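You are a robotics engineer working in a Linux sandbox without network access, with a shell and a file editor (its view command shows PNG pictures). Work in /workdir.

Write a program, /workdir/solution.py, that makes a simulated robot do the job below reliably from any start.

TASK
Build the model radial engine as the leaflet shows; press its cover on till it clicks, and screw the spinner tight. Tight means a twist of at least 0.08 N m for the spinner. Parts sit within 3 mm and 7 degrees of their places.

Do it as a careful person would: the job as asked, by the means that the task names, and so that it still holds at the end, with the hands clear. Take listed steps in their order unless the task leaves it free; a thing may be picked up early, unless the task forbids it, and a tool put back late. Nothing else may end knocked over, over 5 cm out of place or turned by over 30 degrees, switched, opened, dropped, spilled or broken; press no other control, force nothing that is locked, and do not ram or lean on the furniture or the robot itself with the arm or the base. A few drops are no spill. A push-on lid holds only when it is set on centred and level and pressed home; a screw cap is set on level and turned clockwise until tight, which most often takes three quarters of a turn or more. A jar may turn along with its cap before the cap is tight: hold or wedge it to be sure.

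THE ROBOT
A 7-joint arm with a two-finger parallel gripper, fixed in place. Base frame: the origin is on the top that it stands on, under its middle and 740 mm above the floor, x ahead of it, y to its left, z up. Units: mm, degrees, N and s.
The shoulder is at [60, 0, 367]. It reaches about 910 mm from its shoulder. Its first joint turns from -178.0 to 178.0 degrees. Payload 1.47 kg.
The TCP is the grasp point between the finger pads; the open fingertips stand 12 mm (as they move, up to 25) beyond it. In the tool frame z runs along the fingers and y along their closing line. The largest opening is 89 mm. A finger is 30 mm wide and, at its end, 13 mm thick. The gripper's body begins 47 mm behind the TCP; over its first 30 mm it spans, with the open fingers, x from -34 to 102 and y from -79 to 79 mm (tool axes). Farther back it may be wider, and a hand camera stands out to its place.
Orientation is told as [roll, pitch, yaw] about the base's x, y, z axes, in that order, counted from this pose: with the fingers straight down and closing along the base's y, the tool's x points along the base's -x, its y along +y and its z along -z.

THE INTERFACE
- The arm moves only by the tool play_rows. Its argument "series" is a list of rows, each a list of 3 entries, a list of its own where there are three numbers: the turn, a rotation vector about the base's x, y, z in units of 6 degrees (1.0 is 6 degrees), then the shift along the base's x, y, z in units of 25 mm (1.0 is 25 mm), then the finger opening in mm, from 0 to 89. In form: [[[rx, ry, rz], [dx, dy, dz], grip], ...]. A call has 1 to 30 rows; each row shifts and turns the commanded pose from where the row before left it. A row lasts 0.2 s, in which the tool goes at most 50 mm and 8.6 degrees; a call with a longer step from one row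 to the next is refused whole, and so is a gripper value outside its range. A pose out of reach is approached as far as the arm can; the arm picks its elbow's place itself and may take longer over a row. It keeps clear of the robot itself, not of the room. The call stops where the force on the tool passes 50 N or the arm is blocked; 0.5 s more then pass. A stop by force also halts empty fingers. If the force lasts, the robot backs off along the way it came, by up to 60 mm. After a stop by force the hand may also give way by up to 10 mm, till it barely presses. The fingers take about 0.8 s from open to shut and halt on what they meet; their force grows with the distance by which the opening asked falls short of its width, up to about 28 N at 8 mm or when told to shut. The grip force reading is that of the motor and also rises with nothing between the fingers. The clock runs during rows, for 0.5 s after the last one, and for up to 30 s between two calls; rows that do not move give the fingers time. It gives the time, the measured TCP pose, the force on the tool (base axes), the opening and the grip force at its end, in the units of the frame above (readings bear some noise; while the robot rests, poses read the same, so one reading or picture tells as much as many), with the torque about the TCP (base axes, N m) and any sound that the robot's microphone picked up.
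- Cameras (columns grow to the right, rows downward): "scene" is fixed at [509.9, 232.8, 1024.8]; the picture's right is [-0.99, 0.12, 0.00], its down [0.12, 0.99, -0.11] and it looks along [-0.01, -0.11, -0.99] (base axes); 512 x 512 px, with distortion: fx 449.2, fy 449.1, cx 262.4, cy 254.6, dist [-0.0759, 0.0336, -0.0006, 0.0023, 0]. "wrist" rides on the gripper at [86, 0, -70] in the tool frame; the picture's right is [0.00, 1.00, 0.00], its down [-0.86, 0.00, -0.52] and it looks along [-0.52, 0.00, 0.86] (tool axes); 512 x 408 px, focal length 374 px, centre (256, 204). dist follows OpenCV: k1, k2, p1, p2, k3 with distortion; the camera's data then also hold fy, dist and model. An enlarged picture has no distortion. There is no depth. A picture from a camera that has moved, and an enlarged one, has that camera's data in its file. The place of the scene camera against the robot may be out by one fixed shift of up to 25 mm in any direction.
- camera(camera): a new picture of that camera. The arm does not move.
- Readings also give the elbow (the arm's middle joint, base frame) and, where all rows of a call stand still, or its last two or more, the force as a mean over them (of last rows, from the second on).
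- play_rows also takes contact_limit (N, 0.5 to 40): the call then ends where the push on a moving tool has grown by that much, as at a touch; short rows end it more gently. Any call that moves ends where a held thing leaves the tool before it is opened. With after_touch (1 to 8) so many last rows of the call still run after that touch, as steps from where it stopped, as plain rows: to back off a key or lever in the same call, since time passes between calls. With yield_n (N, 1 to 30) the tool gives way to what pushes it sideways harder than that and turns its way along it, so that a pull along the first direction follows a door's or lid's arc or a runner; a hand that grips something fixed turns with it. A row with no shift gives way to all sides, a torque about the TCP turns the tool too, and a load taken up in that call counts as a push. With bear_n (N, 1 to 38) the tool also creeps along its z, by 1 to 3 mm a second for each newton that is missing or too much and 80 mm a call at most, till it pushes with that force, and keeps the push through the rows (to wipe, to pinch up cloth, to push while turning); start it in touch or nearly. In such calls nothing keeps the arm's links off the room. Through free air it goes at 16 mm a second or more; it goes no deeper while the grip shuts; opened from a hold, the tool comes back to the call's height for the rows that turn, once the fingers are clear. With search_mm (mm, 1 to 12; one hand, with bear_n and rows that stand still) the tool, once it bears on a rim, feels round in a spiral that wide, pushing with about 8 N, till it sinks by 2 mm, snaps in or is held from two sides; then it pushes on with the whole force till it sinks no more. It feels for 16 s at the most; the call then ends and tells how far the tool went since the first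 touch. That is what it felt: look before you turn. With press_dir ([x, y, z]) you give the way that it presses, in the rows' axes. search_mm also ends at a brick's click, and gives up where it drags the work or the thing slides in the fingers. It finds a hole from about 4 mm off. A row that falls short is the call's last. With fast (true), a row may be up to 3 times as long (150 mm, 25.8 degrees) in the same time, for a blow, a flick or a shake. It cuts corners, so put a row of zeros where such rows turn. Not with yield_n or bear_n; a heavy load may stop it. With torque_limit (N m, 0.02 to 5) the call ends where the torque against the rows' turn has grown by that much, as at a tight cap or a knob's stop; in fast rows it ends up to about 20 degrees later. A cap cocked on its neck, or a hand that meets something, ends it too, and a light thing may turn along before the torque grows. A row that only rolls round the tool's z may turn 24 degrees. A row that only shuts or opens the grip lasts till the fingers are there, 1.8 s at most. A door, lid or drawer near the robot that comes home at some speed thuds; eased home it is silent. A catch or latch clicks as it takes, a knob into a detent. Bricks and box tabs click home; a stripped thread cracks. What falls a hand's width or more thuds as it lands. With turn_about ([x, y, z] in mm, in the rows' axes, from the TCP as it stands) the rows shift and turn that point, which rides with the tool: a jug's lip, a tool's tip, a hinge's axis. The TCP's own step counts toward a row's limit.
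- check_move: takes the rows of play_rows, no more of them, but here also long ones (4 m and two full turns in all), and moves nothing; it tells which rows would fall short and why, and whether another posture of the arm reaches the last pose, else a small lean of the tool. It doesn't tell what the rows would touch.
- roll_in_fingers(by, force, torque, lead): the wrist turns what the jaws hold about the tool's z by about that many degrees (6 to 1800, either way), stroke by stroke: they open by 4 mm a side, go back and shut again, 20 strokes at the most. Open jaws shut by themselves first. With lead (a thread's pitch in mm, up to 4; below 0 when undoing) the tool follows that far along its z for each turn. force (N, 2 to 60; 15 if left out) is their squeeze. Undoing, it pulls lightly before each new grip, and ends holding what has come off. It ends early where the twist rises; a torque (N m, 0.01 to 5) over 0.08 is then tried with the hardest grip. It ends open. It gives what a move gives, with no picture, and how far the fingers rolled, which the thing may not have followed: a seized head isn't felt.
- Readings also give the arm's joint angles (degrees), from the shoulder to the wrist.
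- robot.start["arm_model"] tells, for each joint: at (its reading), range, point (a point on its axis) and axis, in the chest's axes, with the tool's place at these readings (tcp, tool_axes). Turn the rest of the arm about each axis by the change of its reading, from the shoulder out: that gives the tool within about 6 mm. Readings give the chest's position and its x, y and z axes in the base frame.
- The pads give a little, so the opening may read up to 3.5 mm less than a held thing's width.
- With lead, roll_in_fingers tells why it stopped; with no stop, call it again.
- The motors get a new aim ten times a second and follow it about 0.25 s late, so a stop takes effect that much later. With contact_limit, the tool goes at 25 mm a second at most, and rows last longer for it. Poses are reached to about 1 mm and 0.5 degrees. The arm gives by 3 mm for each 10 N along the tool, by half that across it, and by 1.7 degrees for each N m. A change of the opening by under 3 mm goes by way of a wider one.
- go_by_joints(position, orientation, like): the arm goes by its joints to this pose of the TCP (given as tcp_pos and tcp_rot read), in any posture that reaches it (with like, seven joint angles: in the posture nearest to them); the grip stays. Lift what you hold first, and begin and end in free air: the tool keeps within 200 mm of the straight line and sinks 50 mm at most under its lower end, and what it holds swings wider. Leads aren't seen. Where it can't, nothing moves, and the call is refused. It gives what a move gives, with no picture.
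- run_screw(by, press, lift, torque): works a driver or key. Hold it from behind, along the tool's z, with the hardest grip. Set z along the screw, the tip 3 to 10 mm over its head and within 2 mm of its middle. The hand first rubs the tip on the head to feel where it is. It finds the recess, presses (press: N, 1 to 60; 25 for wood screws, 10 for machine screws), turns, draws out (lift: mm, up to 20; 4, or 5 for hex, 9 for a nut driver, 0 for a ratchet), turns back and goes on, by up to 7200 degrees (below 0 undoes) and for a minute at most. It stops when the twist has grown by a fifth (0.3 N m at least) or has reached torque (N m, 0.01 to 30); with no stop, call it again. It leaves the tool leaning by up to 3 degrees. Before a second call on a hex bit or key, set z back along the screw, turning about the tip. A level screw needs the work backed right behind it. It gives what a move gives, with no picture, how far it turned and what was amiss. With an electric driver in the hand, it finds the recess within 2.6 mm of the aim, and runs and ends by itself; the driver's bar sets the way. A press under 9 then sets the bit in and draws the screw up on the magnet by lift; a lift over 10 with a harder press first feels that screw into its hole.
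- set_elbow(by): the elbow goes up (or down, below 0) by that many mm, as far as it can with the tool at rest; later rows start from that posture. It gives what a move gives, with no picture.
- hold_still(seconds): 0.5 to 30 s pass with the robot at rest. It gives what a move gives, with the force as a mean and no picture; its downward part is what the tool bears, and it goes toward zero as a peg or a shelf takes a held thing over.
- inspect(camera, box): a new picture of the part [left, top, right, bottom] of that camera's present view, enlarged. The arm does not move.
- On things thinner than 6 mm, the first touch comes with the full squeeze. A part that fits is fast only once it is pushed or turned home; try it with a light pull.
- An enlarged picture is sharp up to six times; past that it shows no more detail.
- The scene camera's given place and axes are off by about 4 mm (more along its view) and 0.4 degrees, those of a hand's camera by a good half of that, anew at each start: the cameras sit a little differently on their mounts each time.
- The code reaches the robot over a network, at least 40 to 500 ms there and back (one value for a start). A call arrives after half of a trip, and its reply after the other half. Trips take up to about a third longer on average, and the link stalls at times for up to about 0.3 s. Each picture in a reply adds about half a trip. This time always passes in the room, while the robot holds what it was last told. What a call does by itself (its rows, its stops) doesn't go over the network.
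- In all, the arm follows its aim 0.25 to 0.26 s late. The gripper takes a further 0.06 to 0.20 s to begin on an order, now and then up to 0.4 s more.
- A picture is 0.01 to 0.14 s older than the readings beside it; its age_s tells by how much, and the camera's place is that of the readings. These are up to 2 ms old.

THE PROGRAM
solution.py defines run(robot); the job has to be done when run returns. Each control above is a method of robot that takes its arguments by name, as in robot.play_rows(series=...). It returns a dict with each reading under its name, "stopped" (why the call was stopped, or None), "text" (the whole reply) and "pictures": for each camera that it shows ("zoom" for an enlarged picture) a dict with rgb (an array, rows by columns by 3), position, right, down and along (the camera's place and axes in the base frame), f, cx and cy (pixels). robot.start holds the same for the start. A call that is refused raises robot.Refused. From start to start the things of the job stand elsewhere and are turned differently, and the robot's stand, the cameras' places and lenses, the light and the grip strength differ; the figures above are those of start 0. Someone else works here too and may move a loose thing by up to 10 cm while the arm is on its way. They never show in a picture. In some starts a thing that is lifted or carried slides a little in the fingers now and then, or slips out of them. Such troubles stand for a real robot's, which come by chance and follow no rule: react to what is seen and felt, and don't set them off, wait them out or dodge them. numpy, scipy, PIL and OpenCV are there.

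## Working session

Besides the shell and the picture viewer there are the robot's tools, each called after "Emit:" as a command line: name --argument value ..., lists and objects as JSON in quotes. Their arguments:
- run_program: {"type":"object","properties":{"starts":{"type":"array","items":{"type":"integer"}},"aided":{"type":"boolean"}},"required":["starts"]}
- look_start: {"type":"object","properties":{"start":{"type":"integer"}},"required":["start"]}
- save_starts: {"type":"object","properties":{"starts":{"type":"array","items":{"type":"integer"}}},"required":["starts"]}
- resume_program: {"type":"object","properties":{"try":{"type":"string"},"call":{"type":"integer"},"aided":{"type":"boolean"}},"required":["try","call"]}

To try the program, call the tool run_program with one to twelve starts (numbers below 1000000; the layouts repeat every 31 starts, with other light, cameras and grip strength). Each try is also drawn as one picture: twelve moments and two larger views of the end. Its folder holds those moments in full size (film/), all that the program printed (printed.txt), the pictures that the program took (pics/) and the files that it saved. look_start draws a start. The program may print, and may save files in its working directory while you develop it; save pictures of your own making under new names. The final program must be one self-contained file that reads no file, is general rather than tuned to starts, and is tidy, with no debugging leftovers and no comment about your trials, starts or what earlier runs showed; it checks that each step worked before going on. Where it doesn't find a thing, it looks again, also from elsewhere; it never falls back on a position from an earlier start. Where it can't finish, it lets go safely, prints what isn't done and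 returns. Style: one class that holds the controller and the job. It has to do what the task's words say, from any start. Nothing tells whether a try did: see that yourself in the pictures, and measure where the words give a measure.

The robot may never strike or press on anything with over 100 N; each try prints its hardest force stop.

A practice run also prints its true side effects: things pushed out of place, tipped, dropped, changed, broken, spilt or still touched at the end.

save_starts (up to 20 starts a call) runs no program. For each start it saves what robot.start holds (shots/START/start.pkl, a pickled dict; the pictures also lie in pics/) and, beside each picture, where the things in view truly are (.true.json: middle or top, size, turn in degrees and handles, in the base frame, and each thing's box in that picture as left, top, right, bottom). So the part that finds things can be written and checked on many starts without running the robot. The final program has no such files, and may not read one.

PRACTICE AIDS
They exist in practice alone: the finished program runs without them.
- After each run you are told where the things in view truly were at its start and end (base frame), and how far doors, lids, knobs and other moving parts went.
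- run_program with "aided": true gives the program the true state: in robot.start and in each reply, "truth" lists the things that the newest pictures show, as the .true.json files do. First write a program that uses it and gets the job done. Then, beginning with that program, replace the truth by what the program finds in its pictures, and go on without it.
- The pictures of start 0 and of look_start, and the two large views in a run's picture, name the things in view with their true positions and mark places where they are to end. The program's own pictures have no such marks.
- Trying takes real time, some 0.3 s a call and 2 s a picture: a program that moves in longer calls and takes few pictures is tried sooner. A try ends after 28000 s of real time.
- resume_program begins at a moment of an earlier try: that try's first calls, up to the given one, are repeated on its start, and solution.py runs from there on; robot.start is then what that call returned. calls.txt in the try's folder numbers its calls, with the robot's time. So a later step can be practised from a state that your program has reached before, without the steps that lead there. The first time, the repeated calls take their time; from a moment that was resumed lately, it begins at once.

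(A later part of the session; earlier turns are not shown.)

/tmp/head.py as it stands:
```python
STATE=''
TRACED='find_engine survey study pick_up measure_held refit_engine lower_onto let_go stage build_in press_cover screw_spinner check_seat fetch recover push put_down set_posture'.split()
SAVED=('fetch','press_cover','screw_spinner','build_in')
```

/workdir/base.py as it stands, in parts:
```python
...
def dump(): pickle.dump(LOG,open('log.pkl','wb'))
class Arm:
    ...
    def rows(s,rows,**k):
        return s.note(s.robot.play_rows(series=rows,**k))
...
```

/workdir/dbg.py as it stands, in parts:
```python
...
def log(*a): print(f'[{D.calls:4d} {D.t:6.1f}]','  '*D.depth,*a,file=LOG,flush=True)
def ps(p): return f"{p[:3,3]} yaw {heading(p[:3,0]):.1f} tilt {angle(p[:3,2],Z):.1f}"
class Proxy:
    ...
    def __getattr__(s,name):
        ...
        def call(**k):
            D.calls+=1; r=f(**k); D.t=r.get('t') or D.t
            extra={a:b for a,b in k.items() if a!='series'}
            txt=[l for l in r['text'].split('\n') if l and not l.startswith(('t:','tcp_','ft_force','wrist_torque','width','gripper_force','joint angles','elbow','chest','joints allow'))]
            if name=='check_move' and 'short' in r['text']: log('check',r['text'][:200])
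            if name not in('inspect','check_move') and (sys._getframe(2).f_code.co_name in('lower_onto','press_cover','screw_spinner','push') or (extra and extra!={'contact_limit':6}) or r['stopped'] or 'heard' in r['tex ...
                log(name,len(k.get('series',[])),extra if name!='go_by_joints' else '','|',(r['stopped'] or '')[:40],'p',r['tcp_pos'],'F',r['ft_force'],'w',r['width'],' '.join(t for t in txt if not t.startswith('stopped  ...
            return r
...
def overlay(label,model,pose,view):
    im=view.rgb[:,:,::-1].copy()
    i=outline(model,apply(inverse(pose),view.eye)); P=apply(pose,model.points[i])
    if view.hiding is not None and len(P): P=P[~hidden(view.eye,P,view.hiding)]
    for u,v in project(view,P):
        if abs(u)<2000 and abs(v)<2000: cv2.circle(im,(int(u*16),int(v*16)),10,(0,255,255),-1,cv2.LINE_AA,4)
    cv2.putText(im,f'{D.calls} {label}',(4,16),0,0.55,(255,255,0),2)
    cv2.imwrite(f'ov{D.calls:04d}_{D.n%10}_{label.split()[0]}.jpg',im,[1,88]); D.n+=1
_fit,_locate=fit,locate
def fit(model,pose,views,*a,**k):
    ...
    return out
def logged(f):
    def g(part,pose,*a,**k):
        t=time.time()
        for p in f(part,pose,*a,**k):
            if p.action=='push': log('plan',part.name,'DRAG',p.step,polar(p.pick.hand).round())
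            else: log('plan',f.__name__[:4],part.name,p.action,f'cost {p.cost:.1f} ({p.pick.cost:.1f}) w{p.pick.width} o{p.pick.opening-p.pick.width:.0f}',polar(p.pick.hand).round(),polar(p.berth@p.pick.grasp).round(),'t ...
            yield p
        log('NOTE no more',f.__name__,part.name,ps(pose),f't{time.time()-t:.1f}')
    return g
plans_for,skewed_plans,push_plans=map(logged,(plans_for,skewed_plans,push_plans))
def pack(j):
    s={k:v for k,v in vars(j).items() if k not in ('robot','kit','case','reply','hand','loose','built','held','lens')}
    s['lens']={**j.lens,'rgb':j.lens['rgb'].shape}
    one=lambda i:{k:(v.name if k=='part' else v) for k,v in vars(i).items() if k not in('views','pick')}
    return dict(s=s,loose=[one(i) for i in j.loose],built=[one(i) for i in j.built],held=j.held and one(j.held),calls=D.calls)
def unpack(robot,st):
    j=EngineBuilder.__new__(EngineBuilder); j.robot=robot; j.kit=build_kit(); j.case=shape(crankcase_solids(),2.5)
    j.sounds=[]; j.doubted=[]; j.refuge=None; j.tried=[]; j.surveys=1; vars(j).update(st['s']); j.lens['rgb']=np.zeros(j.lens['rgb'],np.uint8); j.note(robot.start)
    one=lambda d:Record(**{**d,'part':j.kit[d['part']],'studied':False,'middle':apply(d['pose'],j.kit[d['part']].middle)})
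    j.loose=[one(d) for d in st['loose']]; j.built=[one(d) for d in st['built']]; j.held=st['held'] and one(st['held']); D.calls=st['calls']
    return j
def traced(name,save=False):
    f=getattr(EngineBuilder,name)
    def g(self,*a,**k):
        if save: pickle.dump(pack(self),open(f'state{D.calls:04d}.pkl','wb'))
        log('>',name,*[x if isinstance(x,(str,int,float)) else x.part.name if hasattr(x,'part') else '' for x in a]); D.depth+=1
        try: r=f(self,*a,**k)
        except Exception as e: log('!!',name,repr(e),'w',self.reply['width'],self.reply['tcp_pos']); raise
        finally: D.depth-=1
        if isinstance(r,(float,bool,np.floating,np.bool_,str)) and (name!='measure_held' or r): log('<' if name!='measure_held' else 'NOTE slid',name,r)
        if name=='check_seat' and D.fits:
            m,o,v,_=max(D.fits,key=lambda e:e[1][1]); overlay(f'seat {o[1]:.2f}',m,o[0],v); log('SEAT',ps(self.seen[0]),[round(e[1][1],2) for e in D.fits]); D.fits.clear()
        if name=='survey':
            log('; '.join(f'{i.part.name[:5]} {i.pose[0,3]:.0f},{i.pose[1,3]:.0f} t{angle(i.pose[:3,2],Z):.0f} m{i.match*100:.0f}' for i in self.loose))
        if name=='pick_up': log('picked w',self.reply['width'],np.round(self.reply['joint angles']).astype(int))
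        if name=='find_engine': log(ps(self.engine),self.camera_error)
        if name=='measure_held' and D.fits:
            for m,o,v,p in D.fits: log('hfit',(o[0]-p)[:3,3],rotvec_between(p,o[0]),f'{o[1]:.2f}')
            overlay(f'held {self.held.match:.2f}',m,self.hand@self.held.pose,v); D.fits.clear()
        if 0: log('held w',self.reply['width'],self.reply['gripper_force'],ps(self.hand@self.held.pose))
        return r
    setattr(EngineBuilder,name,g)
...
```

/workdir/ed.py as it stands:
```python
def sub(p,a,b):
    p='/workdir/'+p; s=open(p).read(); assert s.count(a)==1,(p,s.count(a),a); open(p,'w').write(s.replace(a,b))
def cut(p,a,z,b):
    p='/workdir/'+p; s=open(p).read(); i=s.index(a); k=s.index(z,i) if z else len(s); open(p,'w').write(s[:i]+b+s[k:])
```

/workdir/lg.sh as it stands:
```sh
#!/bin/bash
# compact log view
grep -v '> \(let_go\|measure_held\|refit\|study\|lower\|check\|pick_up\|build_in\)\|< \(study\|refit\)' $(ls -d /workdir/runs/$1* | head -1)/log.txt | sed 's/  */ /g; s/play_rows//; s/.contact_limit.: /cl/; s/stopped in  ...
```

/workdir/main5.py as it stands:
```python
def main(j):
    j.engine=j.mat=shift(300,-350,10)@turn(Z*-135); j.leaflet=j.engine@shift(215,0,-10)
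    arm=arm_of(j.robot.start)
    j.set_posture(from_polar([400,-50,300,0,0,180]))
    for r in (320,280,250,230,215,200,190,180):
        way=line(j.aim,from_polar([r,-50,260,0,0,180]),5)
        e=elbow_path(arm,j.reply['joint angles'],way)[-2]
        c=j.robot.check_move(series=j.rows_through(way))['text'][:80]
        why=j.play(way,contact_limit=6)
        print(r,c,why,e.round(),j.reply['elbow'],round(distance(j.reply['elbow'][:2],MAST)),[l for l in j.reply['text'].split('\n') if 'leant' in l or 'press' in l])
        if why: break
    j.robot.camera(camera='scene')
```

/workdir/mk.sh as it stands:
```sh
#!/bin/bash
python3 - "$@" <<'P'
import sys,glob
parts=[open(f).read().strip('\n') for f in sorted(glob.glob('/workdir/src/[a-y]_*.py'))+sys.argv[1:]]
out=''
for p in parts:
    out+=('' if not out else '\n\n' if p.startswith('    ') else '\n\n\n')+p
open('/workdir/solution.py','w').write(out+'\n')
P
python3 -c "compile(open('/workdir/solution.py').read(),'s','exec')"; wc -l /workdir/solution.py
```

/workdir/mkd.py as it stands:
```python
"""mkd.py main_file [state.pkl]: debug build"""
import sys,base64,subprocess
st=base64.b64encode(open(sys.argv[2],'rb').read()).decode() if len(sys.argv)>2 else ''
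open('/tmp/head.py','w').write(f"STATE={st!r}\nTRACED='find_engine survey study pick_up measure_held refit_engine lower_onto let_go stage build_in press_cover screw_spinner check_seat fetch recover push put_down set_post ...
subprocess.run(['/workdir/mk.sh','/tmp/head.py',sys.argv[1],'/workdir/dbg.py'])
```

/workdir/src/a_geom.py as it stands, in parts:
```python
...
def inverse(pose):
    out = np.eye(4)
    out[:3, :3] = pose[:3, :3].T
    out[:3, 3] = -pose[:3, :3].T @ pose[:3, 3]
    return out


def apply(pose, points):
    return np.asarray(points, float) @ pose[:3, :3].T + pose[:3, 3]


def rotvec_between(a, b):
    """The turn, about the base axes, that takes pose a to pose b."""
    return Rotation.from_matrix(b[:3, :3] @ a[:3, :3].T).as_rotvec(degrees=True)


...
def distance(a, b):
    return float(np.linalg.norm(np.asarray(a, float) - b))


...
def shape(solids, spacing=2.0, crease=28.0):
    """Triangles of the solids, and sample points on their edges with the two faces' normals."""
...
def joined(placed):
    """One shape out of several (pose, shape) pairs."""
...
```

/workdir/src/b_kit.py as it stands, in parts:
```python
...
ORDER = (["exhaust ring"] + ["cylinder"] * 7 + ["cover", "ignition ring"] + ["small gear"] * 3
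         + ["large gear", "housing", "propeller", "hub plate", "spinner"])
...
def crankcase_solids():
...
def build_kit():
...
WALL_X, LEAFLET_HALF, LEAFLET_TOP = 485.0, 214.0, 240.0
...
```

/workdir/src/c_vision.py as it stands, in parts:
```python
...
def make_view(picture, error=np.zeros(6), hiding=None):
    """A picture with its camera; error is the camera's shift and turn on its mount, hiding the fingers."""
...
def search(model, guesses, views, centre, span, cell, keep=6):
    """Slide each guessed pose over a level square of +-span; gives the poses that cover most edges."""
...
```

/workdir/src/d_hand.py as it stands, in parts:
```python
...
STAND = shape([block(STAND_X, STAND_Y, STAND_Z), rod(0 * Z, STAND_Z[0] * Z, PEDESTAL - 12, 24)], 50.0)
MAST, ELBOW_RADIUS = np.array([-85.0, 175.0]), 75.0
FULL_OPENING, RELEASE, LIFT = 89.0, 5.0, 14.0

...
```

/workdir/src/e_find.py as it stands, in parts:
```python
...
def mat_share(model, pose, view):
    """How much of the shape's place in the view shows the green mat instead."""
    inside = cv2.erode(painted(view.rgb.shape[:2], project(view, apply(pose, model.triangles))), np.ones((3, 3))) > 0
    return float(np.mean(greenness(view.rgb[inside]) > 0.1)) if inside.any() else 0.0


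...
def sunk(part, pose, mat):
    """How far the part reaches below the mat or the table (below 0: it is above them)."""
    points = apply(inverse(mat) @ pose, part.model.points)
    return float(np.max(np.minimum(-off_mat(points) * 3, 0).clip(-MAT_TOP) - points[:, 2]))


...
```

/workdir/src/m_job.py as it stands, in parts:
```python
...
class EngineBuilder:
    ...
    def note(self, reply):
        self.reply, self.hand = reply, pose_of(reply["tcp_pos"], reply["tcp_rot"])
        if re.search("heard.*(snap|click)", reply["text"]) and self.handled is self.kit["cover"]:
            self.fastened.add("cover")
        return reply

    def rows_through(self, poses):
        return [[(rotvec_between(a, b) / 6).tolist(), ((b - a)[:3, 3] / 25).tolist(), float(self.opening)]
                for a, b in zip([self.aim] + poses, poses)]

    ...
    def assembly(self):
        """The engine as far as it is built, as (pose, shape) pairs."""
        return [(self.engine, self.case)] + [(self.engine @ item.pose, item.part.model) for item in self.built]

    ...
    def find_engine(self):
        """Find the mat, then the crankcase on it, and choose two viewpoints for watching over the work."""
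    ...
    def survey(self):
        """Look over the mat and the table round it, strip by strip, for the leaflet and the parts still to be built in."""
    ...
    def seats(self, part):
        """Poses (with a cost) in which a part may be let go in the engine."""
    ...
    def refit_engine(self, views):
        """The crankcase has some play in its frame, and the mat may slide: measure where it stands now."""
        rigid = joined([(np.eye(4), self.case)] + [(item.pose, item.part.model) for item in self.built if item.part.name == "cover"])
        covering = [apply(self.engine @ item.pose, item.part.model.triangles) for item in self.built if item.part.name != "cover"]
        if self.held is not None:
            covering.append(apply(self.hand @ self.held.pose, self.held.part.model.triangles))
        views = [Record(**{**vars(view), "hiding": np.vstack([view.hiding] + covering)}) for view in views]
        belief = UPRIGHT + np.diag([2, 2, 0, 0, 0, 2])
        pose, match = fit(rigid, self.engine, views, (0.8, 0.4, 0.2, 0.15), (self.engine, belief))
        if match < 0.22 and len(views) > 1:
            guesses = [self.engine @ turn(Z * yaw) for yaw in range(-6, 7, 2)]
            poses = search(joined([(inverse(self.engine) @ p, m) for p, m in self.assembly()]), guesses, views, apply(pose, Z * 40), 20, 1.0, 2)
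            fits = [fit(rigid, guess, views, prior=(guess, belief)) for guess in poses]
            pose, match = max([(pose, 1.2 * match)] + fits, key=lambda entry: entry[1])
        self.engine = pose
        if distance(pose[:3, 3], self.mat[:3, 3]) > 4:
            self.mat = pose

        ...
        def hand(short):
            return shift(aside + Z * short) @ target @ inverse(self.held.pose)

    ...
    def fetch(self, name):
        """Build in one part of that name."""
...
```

```bash
cd /workdir && python3 - <<'E'
from ed import *
J='src/m_job.py'
sub(J,'''            poses = search(joined([(inverse(self.engine) @ p, m) for p, m in self.assembly()]), guesses, views, apply(pose, Z * 40), 20, 1.0, 2)
''','''            whole = joined([(np.eye(4), self.case)] + [(item.pose, item.part.rough) for item in self.built])
            poses = search(whole, guesses, views, apply(pose, Z * 40), 20, 1.0, 2)
''')
D='dbg.py'
cut(D,'_fit,_locate=','def logged(','''_fit,_likeliest,_lumps,_agreement=fit,likeliest,lumps,agreement
def fit(model,pose,views,*a,**k):
    out=_fit(model,pose,views,*a,**k); who=sys._getframe(1); name=who.f_code.co_name
    if name=='<genexpr>': name=who.f_back.f_code.co_name
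    if name in ('measure_held','check_seat'): D.fits.append((model,out,views,pose))
    elif name in ('go_in','refit_engine'):
        log('fit',name,len(views),'d',(out[0]-pose)[:3,3],rotvec_between(pose,out[0]),f'm {out[1]:.2f}')
        if len(views)<3: overlay(f'{name} {out[1]:.2f}',model,out[0],views[-1])
    return out
def likeliest(part,fits,views,mat):
    out=_likeliest(part,fits,views,mat); who=sys._getframe(1)
    if 'self' in who.f_locals:
        place=who.f_locals['item'].middle; second='fits' in who.f_locals
        if second and out[0] is fits[0][0]: log('tumbled: same'); return out
        log('locate' if not second else 'NOTE tumbled',part.name,ps(out[0]),f'm {out[1]:.2f} off',apply(out[0],part.middle)-place,'sunk',round(sunk(part,out[0],mat),2),'green',round(mat_share(part.model,out[0],views[0]),2))
        pickle.dump(dict(name=part.name,place=place,args=(mat,),views=[(v.picture,v.hiding[:48]) for v in views],err=D.job.camera_error,out=out),open(f'study{D.calls:04d}.pkl','wb'))
        for v in views: overlay(f'study {out[1]:.2f}',part.model,out[0],v)
    return out
def lumps(part,views,changes,heights):
    out=_lumps(part,views,changes,heights); log('NOTE lumps',part.name,[apply(inverse(D.job.engine),p).round() for p in out],[int(c.sum()) for c in changes])
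    pickle.dump(dict(name=part.name,state=pack(D.job),now=[(v.picture,v.engine) for v in views]),open(f'lump{D.calls:04d}.pkl','wb'))
    cv2.imwrite(f'ov{D.calls:04d}_changes.jpg',np.vstack([np.hstack([np.where((cv2.morphologyEx(c,cv2.MORPH_GRADIENT,np.ones((2,2)))>0)[...,None],np.uint8([0,255,255]),v.rgb[:,:,::-1]),b.rgb[:,:,::-1]]) for v,c,b in zip(views,changes,D.job.sights)]))
    return out
_accept=EngineBuilder.accept
def accept(self,part,pose,wholes):
    L=sys._getframe(1).f_locals; seats=self.seats(part); seat=min(seats.poses[seats.costs == 0], key=lambda seat: np.abs(apply(seat - pose, 30 * np.eye(3))).sum())
    ok=_accept(self,part,pose,wholes)
    log('SEAT' if 'agreed' not in L else 'NOTE stranded',ps(inverse(seat)@pose),[round(L['match'],2)],ok,round(L.get('agreed',0),2))
    for v in L['views']: overlay(f'seat {L["match"]:.2f}',part.model,pose,v)
    D.fits.clear(); return ok
EngineBuilder.accept=accept
_tumbled=tumbled_fits
def tumbled_fits(part,place,views,span):
    out=_tumbled(part,place,views,span)
    if sys._getframe(1).f_code.co_name=='search_engine':
        pickle.dump(dict(name=part.name,place=place,span=span,views=[v.picture for v in views],hands=[v.hiding[:48] for v in views],fits=out),open(f'tumb{D.calls:04d}.pkl','wb'))
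        p,m=max(out,key=lambda e:e[1]); log('best tumbled',ps(p),round(m,2)); overlay(f'tumb {m:.2f}',part.model,p,views[0])
    return out
_travel=EngineBuilder.travel
def travel(self,goal,then=()):
    ok=_travel(self,goal,then); room=WALL_X-75-apply(inverse(self.engine),self.reply['elbow'])[0]
    if room<45: log('NOTE elbow room',round(room),np.round(self.reply['joint angles']))
    return ok
EngineBuilder.travel=travel
''')
cut(D,'def pack(','def traced','''def pack(j):
    s={k:v for k,v in vars(j).items() if k not in ('robot','kit','case','reply','hand','loose','built','held','lens','sights','handled')}
    s['lens']={**j.lens,'rgb':j.lens['rgb'].shape}
    one=lambda i:{k:(v.name if k=='part' else v) for k,v in vars(i).items() if k not in('views','pick')}
    sights=[({**v.picture,'rgb':cv2.imencode('.jpg',v.rgb,[1,97])[1].tobytes()},v.engine) for v in j.sights or []]
    return dict(s=s,loose=[one(i) for i in j.loose],built=[one(i) for i in j.built],held=j.held and one(j.held),calls=D.calls,sights=sights,handled=j.handled and j.handled.name)
def unpack(robot,st):
    j=EngineBuilder.__new__(EngineBuilder); j.robot=robot; j.kit=build_kit(); j.case=shape(crankcase_solids(),2.5)
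    vars(j).update(st['s']); j.lens['rgb']=np.zeros(j.lens['rgb'],np.uint8); j.handled=j.kit.get(st['handled']); j.note(robot.start)
    one=lambda d:Record(**{**d,'part':j.kit[d['part']],'studied':False,'middle':apply(d['pose'],j.kit[d['part']].middle)})
    j.loose=[one(d) for d in st['loose']]; j.built=[one(d) for d in st['built']]; j.held=st['held'] and one(st['held']); D.calls=st['calls']
    j.sights=[Record(**vars(make_view({**p,'rgb':cv2.imdecode(np.frombuffer(p['rgb'],np.uint8),1)},j.camera_error)),engine=e) for p,e in st['sights']]
    return j
''')
cut(D,"        if name=='check_seat' and D.fits","        if name=='survey'",'')
sub(D,'''            for m,o,v,p in D.fits: log('hfit',(o[0]-p)[:3,3],rotvec_between(p,o[0]),f'{o[1]:.2f}')
            overlay(f'held {self.held.match:.2f}',m,self.hand@self.held.pose,v); D.fits.clear()''','''            m,o,v,p=D.fits[0]; q=self.hand@self.held.pose; log('hfit',(q-p)[:3,3],rotvec_between(p,q),[round(e[1][1],2) for e in D.fits])
            overlay(f'held {self.held.match:.2f}',m,q,v[0]); D.fits.clear()''')
sub(D,"m{i.match*100:.0f}","m{getattr(i,'match',0)*100:.0f}")
sub(D,"log('>',name,*[x if isinstance(x,(str,int,float)) else x.part.name if hasattr(x,'part') else '' for x in a])","log('>',name,*[x if isinstance(x,(str,int,float)) else x.part.name if hasattr(x,'part') else getattr(x,'name','') for x in a])")
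sub(D,"'press_cover','screw_spinner','push')","'press_cover','screw_spinner','push','roll')")
sub('mkd.py',"put_down set_posture","put_down set_posture search_engine measure_case")
sub('mkd.py',"SAVED=('fetch','press_cover','screw_spinner','build_in')","SAVED=('fetch','search_engine')")
E
cat > main6.py <<'E'
def chaos(j,rng,chance,late):
    """drop parts on purpose, as a test of the recovery"""
    glide=j.glide; D.drops=0
    def g(poses,**k):
        f=sys._getframe(1)
        if j.held is not None and f.f_code.co_name=='travel' and f.f_back.f_back.f_code.co_name=='build_in' and D.drops<1 and rng.random()<chance:
            D.drops+=1
            far=np.array([distance(p[:2,3],poses[-1][:2,3]) for p in poses]); want=rng.uniform(5,75) if rng.random()<late else rng.uniform(75,far.max()+1) if far.max()>75 else 60
            n=max(0,int(np.argmin(abs(far-want)))-1); rows=j.rows_through(poses+poses[-1:]*3)
            for r in rows[n:n+3]: r[2]=min(j.held.width+14,89)
            log('NOTE DROP',j.held.part.name,'at',apply(inverse(j.engine),poses[n][:3,3]).round(),round(want))
            for a in range(0,len(rows),30): j.note(j.robot.play_rows(series=rows[a:a+30]))
            j.aim=poses[-1]; return
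        glide(poses,**k)
    j.glide=g
def main(j):
    global ATTEMPTS
    ATTEMPTS=12
    if not STATE: j.find_engine(); j.survey()
    chaos(j,np.random.default_rng(int(abs(j.engine[0,3])*1000)),0.8,0.7)
    for name in ORDER[len(j.built):18]: D.drops=0; j.fetch(name)
E
python3 mkd.py main5.py
```

```text
1960 /workdir/solution.py
```

Emit:
run_program --starts '[11]'

```text
start 11: the program ran to its end; ended at 27 s after 20 calls; force stops 0; side effects: none; picture: runs/034_start11/film.png
truly, at the start (base frame, mm): exhaust ring middle [381.0, -597.0, 16.0], turned 135.0 degrees; finned cylinder middle [240.0, -404.0, 21.0], turned 144.0 degrees; finned cylinder middle [119.0, -393.0, 21.0], turned 130.0 degrees; finned cylinder middle [61.0, -293.0, 21.0], turned -113.0 degrees; finned cylinder middle [413.0, -494.0, 21.0], turned -103.0 degrees; finned cylinder middle [235.0, -144.0, 21.0], turned -53.0 degrees; finned cylinder middle [104.0, -202.0, 21.0], turned 173.0 degrees; ignition ring middle [517.0, -563.0, 16.0], turned 53.0 degrees; large gear middle [415.0, -404.0, 15.0], turned -94.0 degrees; small gear middle [621.0, -424.0, 5.0], turned -176.0 degrees; small gear middle [276.0, -229.0, 15.0], turned -167.0 degrees; small gear middle [188.0, -307.0, 15.0], turned 71.0 degrees; gear housing middle [530.0, -384.0, 22.0], turned 63.0 degrees; propeller middle [358.0, -246.0, 16.0], turned -40.0 degrees; hub plate middle [220.0, -453.0, 19.0], turned 135.0 degrees; crankcase cover middle [282.0, -490.0, 21.0], turned 142.0 degrees
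truly, at the end (base frame, mm): exhaust ring middle [381.0, -597.0, 16.0], turned 135.0 degrees; finned cylinder middle [240.0, -404.0, 21.0], turned 144.0 degrees; finned cylinder middle [119.0, -393.0, 21.0], turned 130.0 degrees; finned cylinder middle [61.0, -293.0, 21.0], turned -113.0 degrees; finned cylinder middle [413.0, -494.0, 21.0], turned -103.0 degrees; finned cylinder middle [17.0, -238.0, 21.0], turned 122.0 degrees; finned cylinder middle [235.0, -144.0, 21.0], turned -53.0 degrees; finned cylinder middle [104.0, -202.0, 21.0], turned 173.0 degrees; ignition ring middle [517.0, -563.0, 16.0], turned 53.0 degrees; large gear middle [415.0, -404.0, 15.0], turned -94.0 degrees; small gear middle [621.0, -424.0, 5.0], turned -176.0 degrees; small gear middle [276.0, -229.0, 15.0], turned -167.0 degrees; small gear middle [188.0, -307.0, 15.0], turned 71.0 degrees; gear housing middle [530.0, -384.0, 22.0], turned 63.0 degrees; propeller middle [358.0, -246.0, 16.0], turned -40.0 degrees; hub plate middle [220.0, -453.0, 19.0], turned 135.0 degrees
320 every row is in reach None [ 11.  55. 655.] [10.2, 54.8, 654.0] 153 []
280 every row is in reach None [-21.  90. 639.] [-21.8, 90.1, 637.2] 106 []
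250 every row is in reach None [-46. 118. 619.] [-46.6, 118.0, 617.5] 69 []
230 every row is in reach None [-63. 137. 601.] [-59.9, 139.5, 598.9] 43 []
215 every row is in reach None [-72. 154. 585.] [-70.1, 154.0, 584.4] 26 []
200 every row is in reach None [-85. 169. 565.] [-83.7, 171.6, 567.5] 4 []
190 every row is in reach None [-93. 178. 551.] [-96.6, 174.6, 550.5] 12 []
180 every row is in reach None [-104.  183.  535.] [-103.7, 184.1, 534.4] 21 []
[:300])
                                                                                                             ~^^^^^^^^^^^
KeyError: 'tcp_pos'

built 0 robot t 26.6 real 28 calls 20
```

```bash
cd /workdir && python3 - <<'E'
from ed import *
sub('src/d_hand.py','MAST, ELBOW_RADIUS = np.array([-85.0, 175.0]), 75.0\n','ELBOW_RADIUS = 75.0\n')
sub('dbg.py',"name not in('inspect','check_move')","name not in('inspect','check_move','camera')")
E
python3 mkd.py main6.py
```

```text
1969 /workdir/solution.py
```

Emit:
run_program --starts '[130,138]'

```text
start 130: the program ran to its end; ended at 56 s after 37 calls; force stops 0; side effects: none; picture: runs/035_start130/film.png
truly, at the start (base frame, mm): exhaust ring middle [642.0, 97.0, 16.0], turned -180.0 degrees; finned cylinder middle [204.0, 115.0, 21.0], turned -42.0 degrees; finned cylinder middle [476.0, 348.0, 21.0], turned 69.0 degrees; finned cylinder middle [390.0, 50.0, 21.0], turned -90.0 degrees; finned cylinder middle [122.0, 318.0, 21.0], turned 126.0 degrees; finned cylinder middle [183.0, 264.0, 21.0], turned -116.0 degrees; finned cylinder middle [192.0, 384.0, 11.0], turned -39.0 degrees; finned cylinder middle [345.0, 116.0, 21.0], turned -10.0 degrees; ignition ring middle [722.0, 277.0, 16.0], turned -90.0 degrees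; large gear middle [524.0, 387.0, 5.0], turned -51.0 degrees; small gear middle [277.0, 198.0, 15.0], turned 86.0 degrees; small gear middle [312.0, 157.0, 15.0], turned 160.0 degrees; small gear middle [565.0, 276.0, 15.0], turned 156.0 degrees; gear housing middle [602.0, 344.0, 22.0], turned 101.0 degrees; propeller middle [230.0, 63.0, 16.0], turned -180.0 degrees; hub plate middle [426.0, 85.0, 19.0], turned -180.0 degrees
truly, at the end (base frame, mm): exhaust ring middle [642.0, 97.0, 16.0], turned -180.0 degrees; finned cylinder middle [204.0, 115.0, 21.0], turned -42.0 degrees; finned cylinder middle [476.0, 348.0, 21.0], turned 69.0 degrees; finned cylinder middle [390.0, 50.0, 21.0], turned -90.0 degrees; finned cylinder middle [122.0, 318.0, 21.0], turned 126.0 degrees; finned cylinder middle [183.0, 264.0, 21.0], turned -116.0 degrees; finned cylinder middle [192.0, 384.0, 11.0], turned -39.0 degrees; finned cylinder middle [345.0, 116.0, 21.0], turned -10.0 degrees; ignition ring middle [722.0, 277.0, 16.0], turned -90.0 degrees; large gear middle [524.0, 387.0, 5.0], turned -51.0 degrees; small gear middle [277.0, 198.0, 15.0], turned 86.0 degrees; small gear middle [312.0, 157.0, 15.0], turned 160.0 degrees; small gear middle [565.0, 276.0, 15.0], turned 156.0 degrees; gear housing middle [602.0, 344.0, 22.0], turned 101.0 degrees; propeller middle [230.0, 63.0, 16.0], turned -180.0 degrees; hub plate middle [426.0, 85.0, 19.0], turned -180.0 degrees
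:04d}.pkl','wb'))
             ~~~~~~~~~~~^^^^^^^^^^^^^^^^^^^^^^^^^^^^^^^^^^^^^^^^^^^^^^^^^
AttributeError: Can't get local object 'chaos.<locals>.g'

built 0 robot t 55.1 real 95 calls 37

start 138: the program ran to its end; ended at 66 s after 37 calls; force stops 0; side effects: none; picture: runs/035_start138/film.png
truly, at the start (base frame, mm): exhaust ring middle [742.0, -53.0, 16.0], turned 180.0 degrees; finned cylinder middle [302.0, 18.0, 21.0], turned -117.0 degrees; finned cylinder middle [223.0, -19.0, 21.0], turned 89.0 degrees; finned cylinder middle [388.0, -41.0, 21.0], turned -10.0 degrees; finned cylinder middle [269.0, 199.0, 21.0], turned 9.0 degrees; finned cylinder middle [354.0, 113.0, 21.0], turned 117.0 degrees; finned cylinder middle [559.0, -19.0, 21.0], turned -170.0 degrees; finned cylinder middle [471.0, 219.0, 17.0], turned -69.0 degrees; ignition ring middle [711.0, 61.0, 16.0], turned -19.0 degrees; large gear middle [708.0, 237.0, 5.0], turned -30.0 degrees; small gear middle [614.0, 218.0, 5.0], turned 122.0 degrees; small gear middle [572.0, 148.0, 15.0], turned -3.0 degrees; small gear middle [428.0, 216.0, 5.0], turned 132.0 degrees; gear housing middle [720.0, 163.0, 22.0], turned 180.0 degrees; propeller middle [330.0, -87.0, 16.0], turned 180.0 degrees; hub plate middle [526.0, -65.0, 19.0], turned 180.0 degrees
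truly, at the end (base frame, mm): exhaust ring middle [742.0, -53.0, 16.0], turned 180.0 degrees; finned cylinder middle [302.0, 18.0, 21.0], turned -117.0 degrees; finned cylinder middle [223.0, -19.0, 21.0], turned 89.0 degrees; finned cylinder middle [388.0, -41.0, 21.0], turned -10.0 degrees; finned cylinder middle [269.0, 199.0, 21.0], turned 9.0 degrees; finned cylinder middle [354.0, 113.0, 21.0], turned 117.0 degrees; finned cylinder middle [559.0, -19.0, 21.0], turned -170.0 degrees; finned cylinder middle [471.0, 219.0, 17.0], turned -69.0 degrees; ignition ring middle [711.0, 61.0, 16.0], turned -19.0 degrees; large gear middle [708.0, 237.0, 5.0], turned -30.0 degrees; small gear middle [614.0, 218.0, 5.0], turned 122.0 degrees; small gear middle [572.0, 148.0, 15.0], turned -3.0 degrees; small gear middle [428.0, 216.0, 5.0], turned 132.0 degrees; gear housing middle [720.0, 163.0, 22.0], turned 180.0 degrees; propeller middle [330.0, -87.0, 16.0], turned 180.0 degrees; hub plate middle [526.0, -65.0, 19.0], turned 180.0 degrees
:04d}.pkl','wb'))
             ~~~~~~~~~~~^^^^^^^^^^^^^^^^^^^^^^^^^^^^^^^^^^^^^^^^^^^^^^^^^
AttributeError: Can't get local object 'chaos.<locals>.g'

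built 0 robot t 64.7 real 101 calls 37
```

```bash
cd /workdir && sed -i "s/'lens','sights','handled')/'lens','sights','handled','glide')/" dbg.py && python3 mkd.py main6.py
```

```text
1969 /workdir/solution.py
```

Emit:
run_program --starts '[130,138]'

```text
start 130: the program ran to its end; ended at 2440 s after 910 calls; force stops 0; side effects: pressed on wally- with the arm or base; picture: runs/036_start130/film.png
truly, at the start (base frame, mm): exhaust ring middle [642.0, 97.0, 16.0], turned -180.0 degrees; finned cylinder middle [204.0, 115.0, 21.0], turned -42.0 degrees; finned cylinder middle [476.0, 348.0, 21.0], turned 69.0 degrees; finned cylinder middle [390.0, 50.0, 21.0], turned -90.0 degrees; finned cylinder middle [122.0, 318.0, 21.0], turned 126.0 degrees; finned cylinder middle [183.0, 264.0, 21.0], turned -116.0 degrees; finned cylinder middle [192.0, 384.0, 11.0], turned -39.0 degrees; finned cylinder middle [345.0, 116.0, 21.0], turned -10.0 degrees; ignition ring middle [722.0, 277.0, 16.0], turned -90.0 degrees; large gear middle [524.0, 387.0, 5.0], turned -51.0 degrees; small gear middle [277.0, 198.0, 15.0], turned 86.0 degrees; small gear middle [312.0, 157.0, 15.0], turned 160.0 degrees; small gear middle [565.0, 276.0, 15.0], turned 156.0 degrees; gear housing middle [602.0, 344.0, 22.0], turned 101.0 degrees; propeller middle [230.0, 63.0, 16.0], turned -180.0 degrees; hub plate middle [426.0, 85.0, 19.0], turned -180.0 degrees
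truly, at the end (base frame, mm): exhaust ring middle [421.0, 220.0, 32.0], turned -180.0 degrees; finned cylinder middle [282.0, 160.0, 20.0], turned 73.0 degrees; finned cylinder middle [289.0, 298.0, 21.0], turned -74.0 degrees; finned cylinder middle [442.0, 266.0, 56.0], turned 64.0 degrees; finned cylinder middle [469.0, 231.0, 56.0], turned 13.0 degrees; finned cylinder middle [398.0, 265.0, 56.0], turned 116.0 degrees; finned cylinder middle [381.0, 188.0, 56.0], turned -141.0 degrees; finned cylinder middle [420.0, 169.0, 56.0], turned -90.0 degrees; ignition ring middle [723.0, 277.0, 16.0], turned -90.0 degrees; large gear middle [524.0, 387.0, 5.0], turned -51.0 degrees; small gear middle [277.0, 198.0, 15.0], turned 86.0 degrees; small gear middle [312.0, 157.0, 15.0], turned 160.0 degrees; small gear middle [565.0, 276.0, 15.0], turned 156.0 degrees; gear housing middle [602.0, 344.0, 22.0], turned 100.0 degrees; propeller middle [230.0, 63.0, 16.0], turned 180.0 degrees; hub plate middle [423.0, 66.0, 16.0], turned 142.0 degrees
the exhaust ring is not in the fingers; trying again
the cylinder is not in the fingers; trying again
the cylinder is not in the fingers; trying again
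the cylinder is not in the fingers; trying again
the cylinder does not go in; trying again
the arm was stopped (stopped in row 1: the arm was blocked (forearm on something outside); the commanded pose is now the measured one); trying again
the arm was stopped (stopped in row 1: the arm was blocked (forearm on something outside); the commanded pose is now the measured one); trying again
the cylinder is not in the fingers; trying again
the cylinder is not in the fingers; trying again
the cylinder is not where it was; trying again
the cylinder is not in the fingers; trying again
the arm was stopped (stopped in row 12: the held thing left the tool; the commanded pose is now the measured one); trying again
 File "solution.py", line 1792, in fetch
    raise RuntimeError(f"the {name} could not be built in")
RuntimeError: the cylinder could not be built in

built 6 robot t 2440.3 real 3776 calls 910

start 138: the program ran to its end; ended at 1431 s after 545 calls; force stops 0; side effects: eng cyl6 on the floor; picture: runs/036_start138/film.png
truly, at the start (base frame, mm): exhaust ring middle [742.0, -53.0, 16.0], turned 180.0 degrees; finned cylinder middle [302.0, 18.0, 21.0], turned -117.0 degrees; finned cylinder middle [223.0, -19.0, 21.0], turned 89.0 degrees; finned cylinder middle [388.0, -41.0, 21.0], turned -10.0 degrees; finned cylinder middle [269.0, 199.0, 21.0], turned 9.0 degrees; finned cylinder middle [354.0, 113.0, 21.0], turned 117.0 degrees; finned cylinder middle [559.0, -19.0, 21.0], turned -170.0 degrees; finned cylinder middle [471.0, 219.0, 17.0], turned -69.0 degrees; ignition ring middle [711.0, 61.0, 16.0], turned -19.0 degrees; large gear middle [708.0, 237.0, 5.0], turned -30.0 degrees; small gear middle [614.0, 218.0, 5.0], turned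 122.0 degrees; small gear middle [572.0, 148.0, 15.0], turned -3.0 degrees; small gear middle [428.0, 216.0, 5.0], turned 132.0 degrees; gear housing middle [720.0, 163.0, 22.0], turned 180.0 degrees; propeller middle [330.0, -87.0, 16.0], turned 180.0 degrees; hub plate middle [526.0, -65.0, 19.0], turned 180.0 degrees
truly, at the end (base frame, mm): exhaust ring middle [521.0, 71.0, 32.0], turned 168.0 degrees; finned cylinder middle [481.0, 38.0, 56.0], turned -141.0 degrees; finned cylinder middle [498.0, 116.0, 56.0], turned 116.0 degrees; finned cylinder middle [570.0, 82.0, 56.0], turned 13.0 degrees; finned cylinder middle [379.0, 155.0, 21.0], turned 29.0 degrees; finned cylinder middle [521.0, 19.0, 56.0], turned -90.0 degrees; finned cylinder middle [471.0, 81.0, 56.0], turned 167.0 degrees; finned cylinder middle [354.0, 486.0, -729.0], turned 100.0 degrees; ignition ring middle [711.0, 61.0, 16.0], turned -19.0 degrees; large gear middle [708.0, 237.0, 5.0], turned -30.0 degrees; gear housing middle [720.0, 163.0, 22.0], turned 180.0 degrees; propeller middle [330.0, -87.0, 16.0], turned 180.0 degrees; hub plate middle [526.0, -65.0, 19.0], turned 180.0 degrees; crankcase cover middle [604.0, -95.0, 21.0], turned -170.0 degrees; spinner middle [378.0, 247.0, 14.0], turned -103.0 degrees; crankcase middle [520.0, 70.0, 68.0], turned -180.0 degrees
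the cylinder is not in the fingers; trying again
the cylinder is not in the fingers; trying again
the cylinder is not in the fingers; trying again
the cylinder is not in the fingers; trying again
the cylinder is not where it was; trying again
the cylinder is not where it was; trying again
the cylinder is not where it was; trying again
the cylinder is not where it was; trying again
the cylinder is not where it was; trying again
 File "solution.py", line 1792, in fetch
    raise RuntimeError(f"the {name} could not be built in")
RuntimeError: the cylinder could not be built in

built 6 robot t 1430.3 real 2048 calls 545
```

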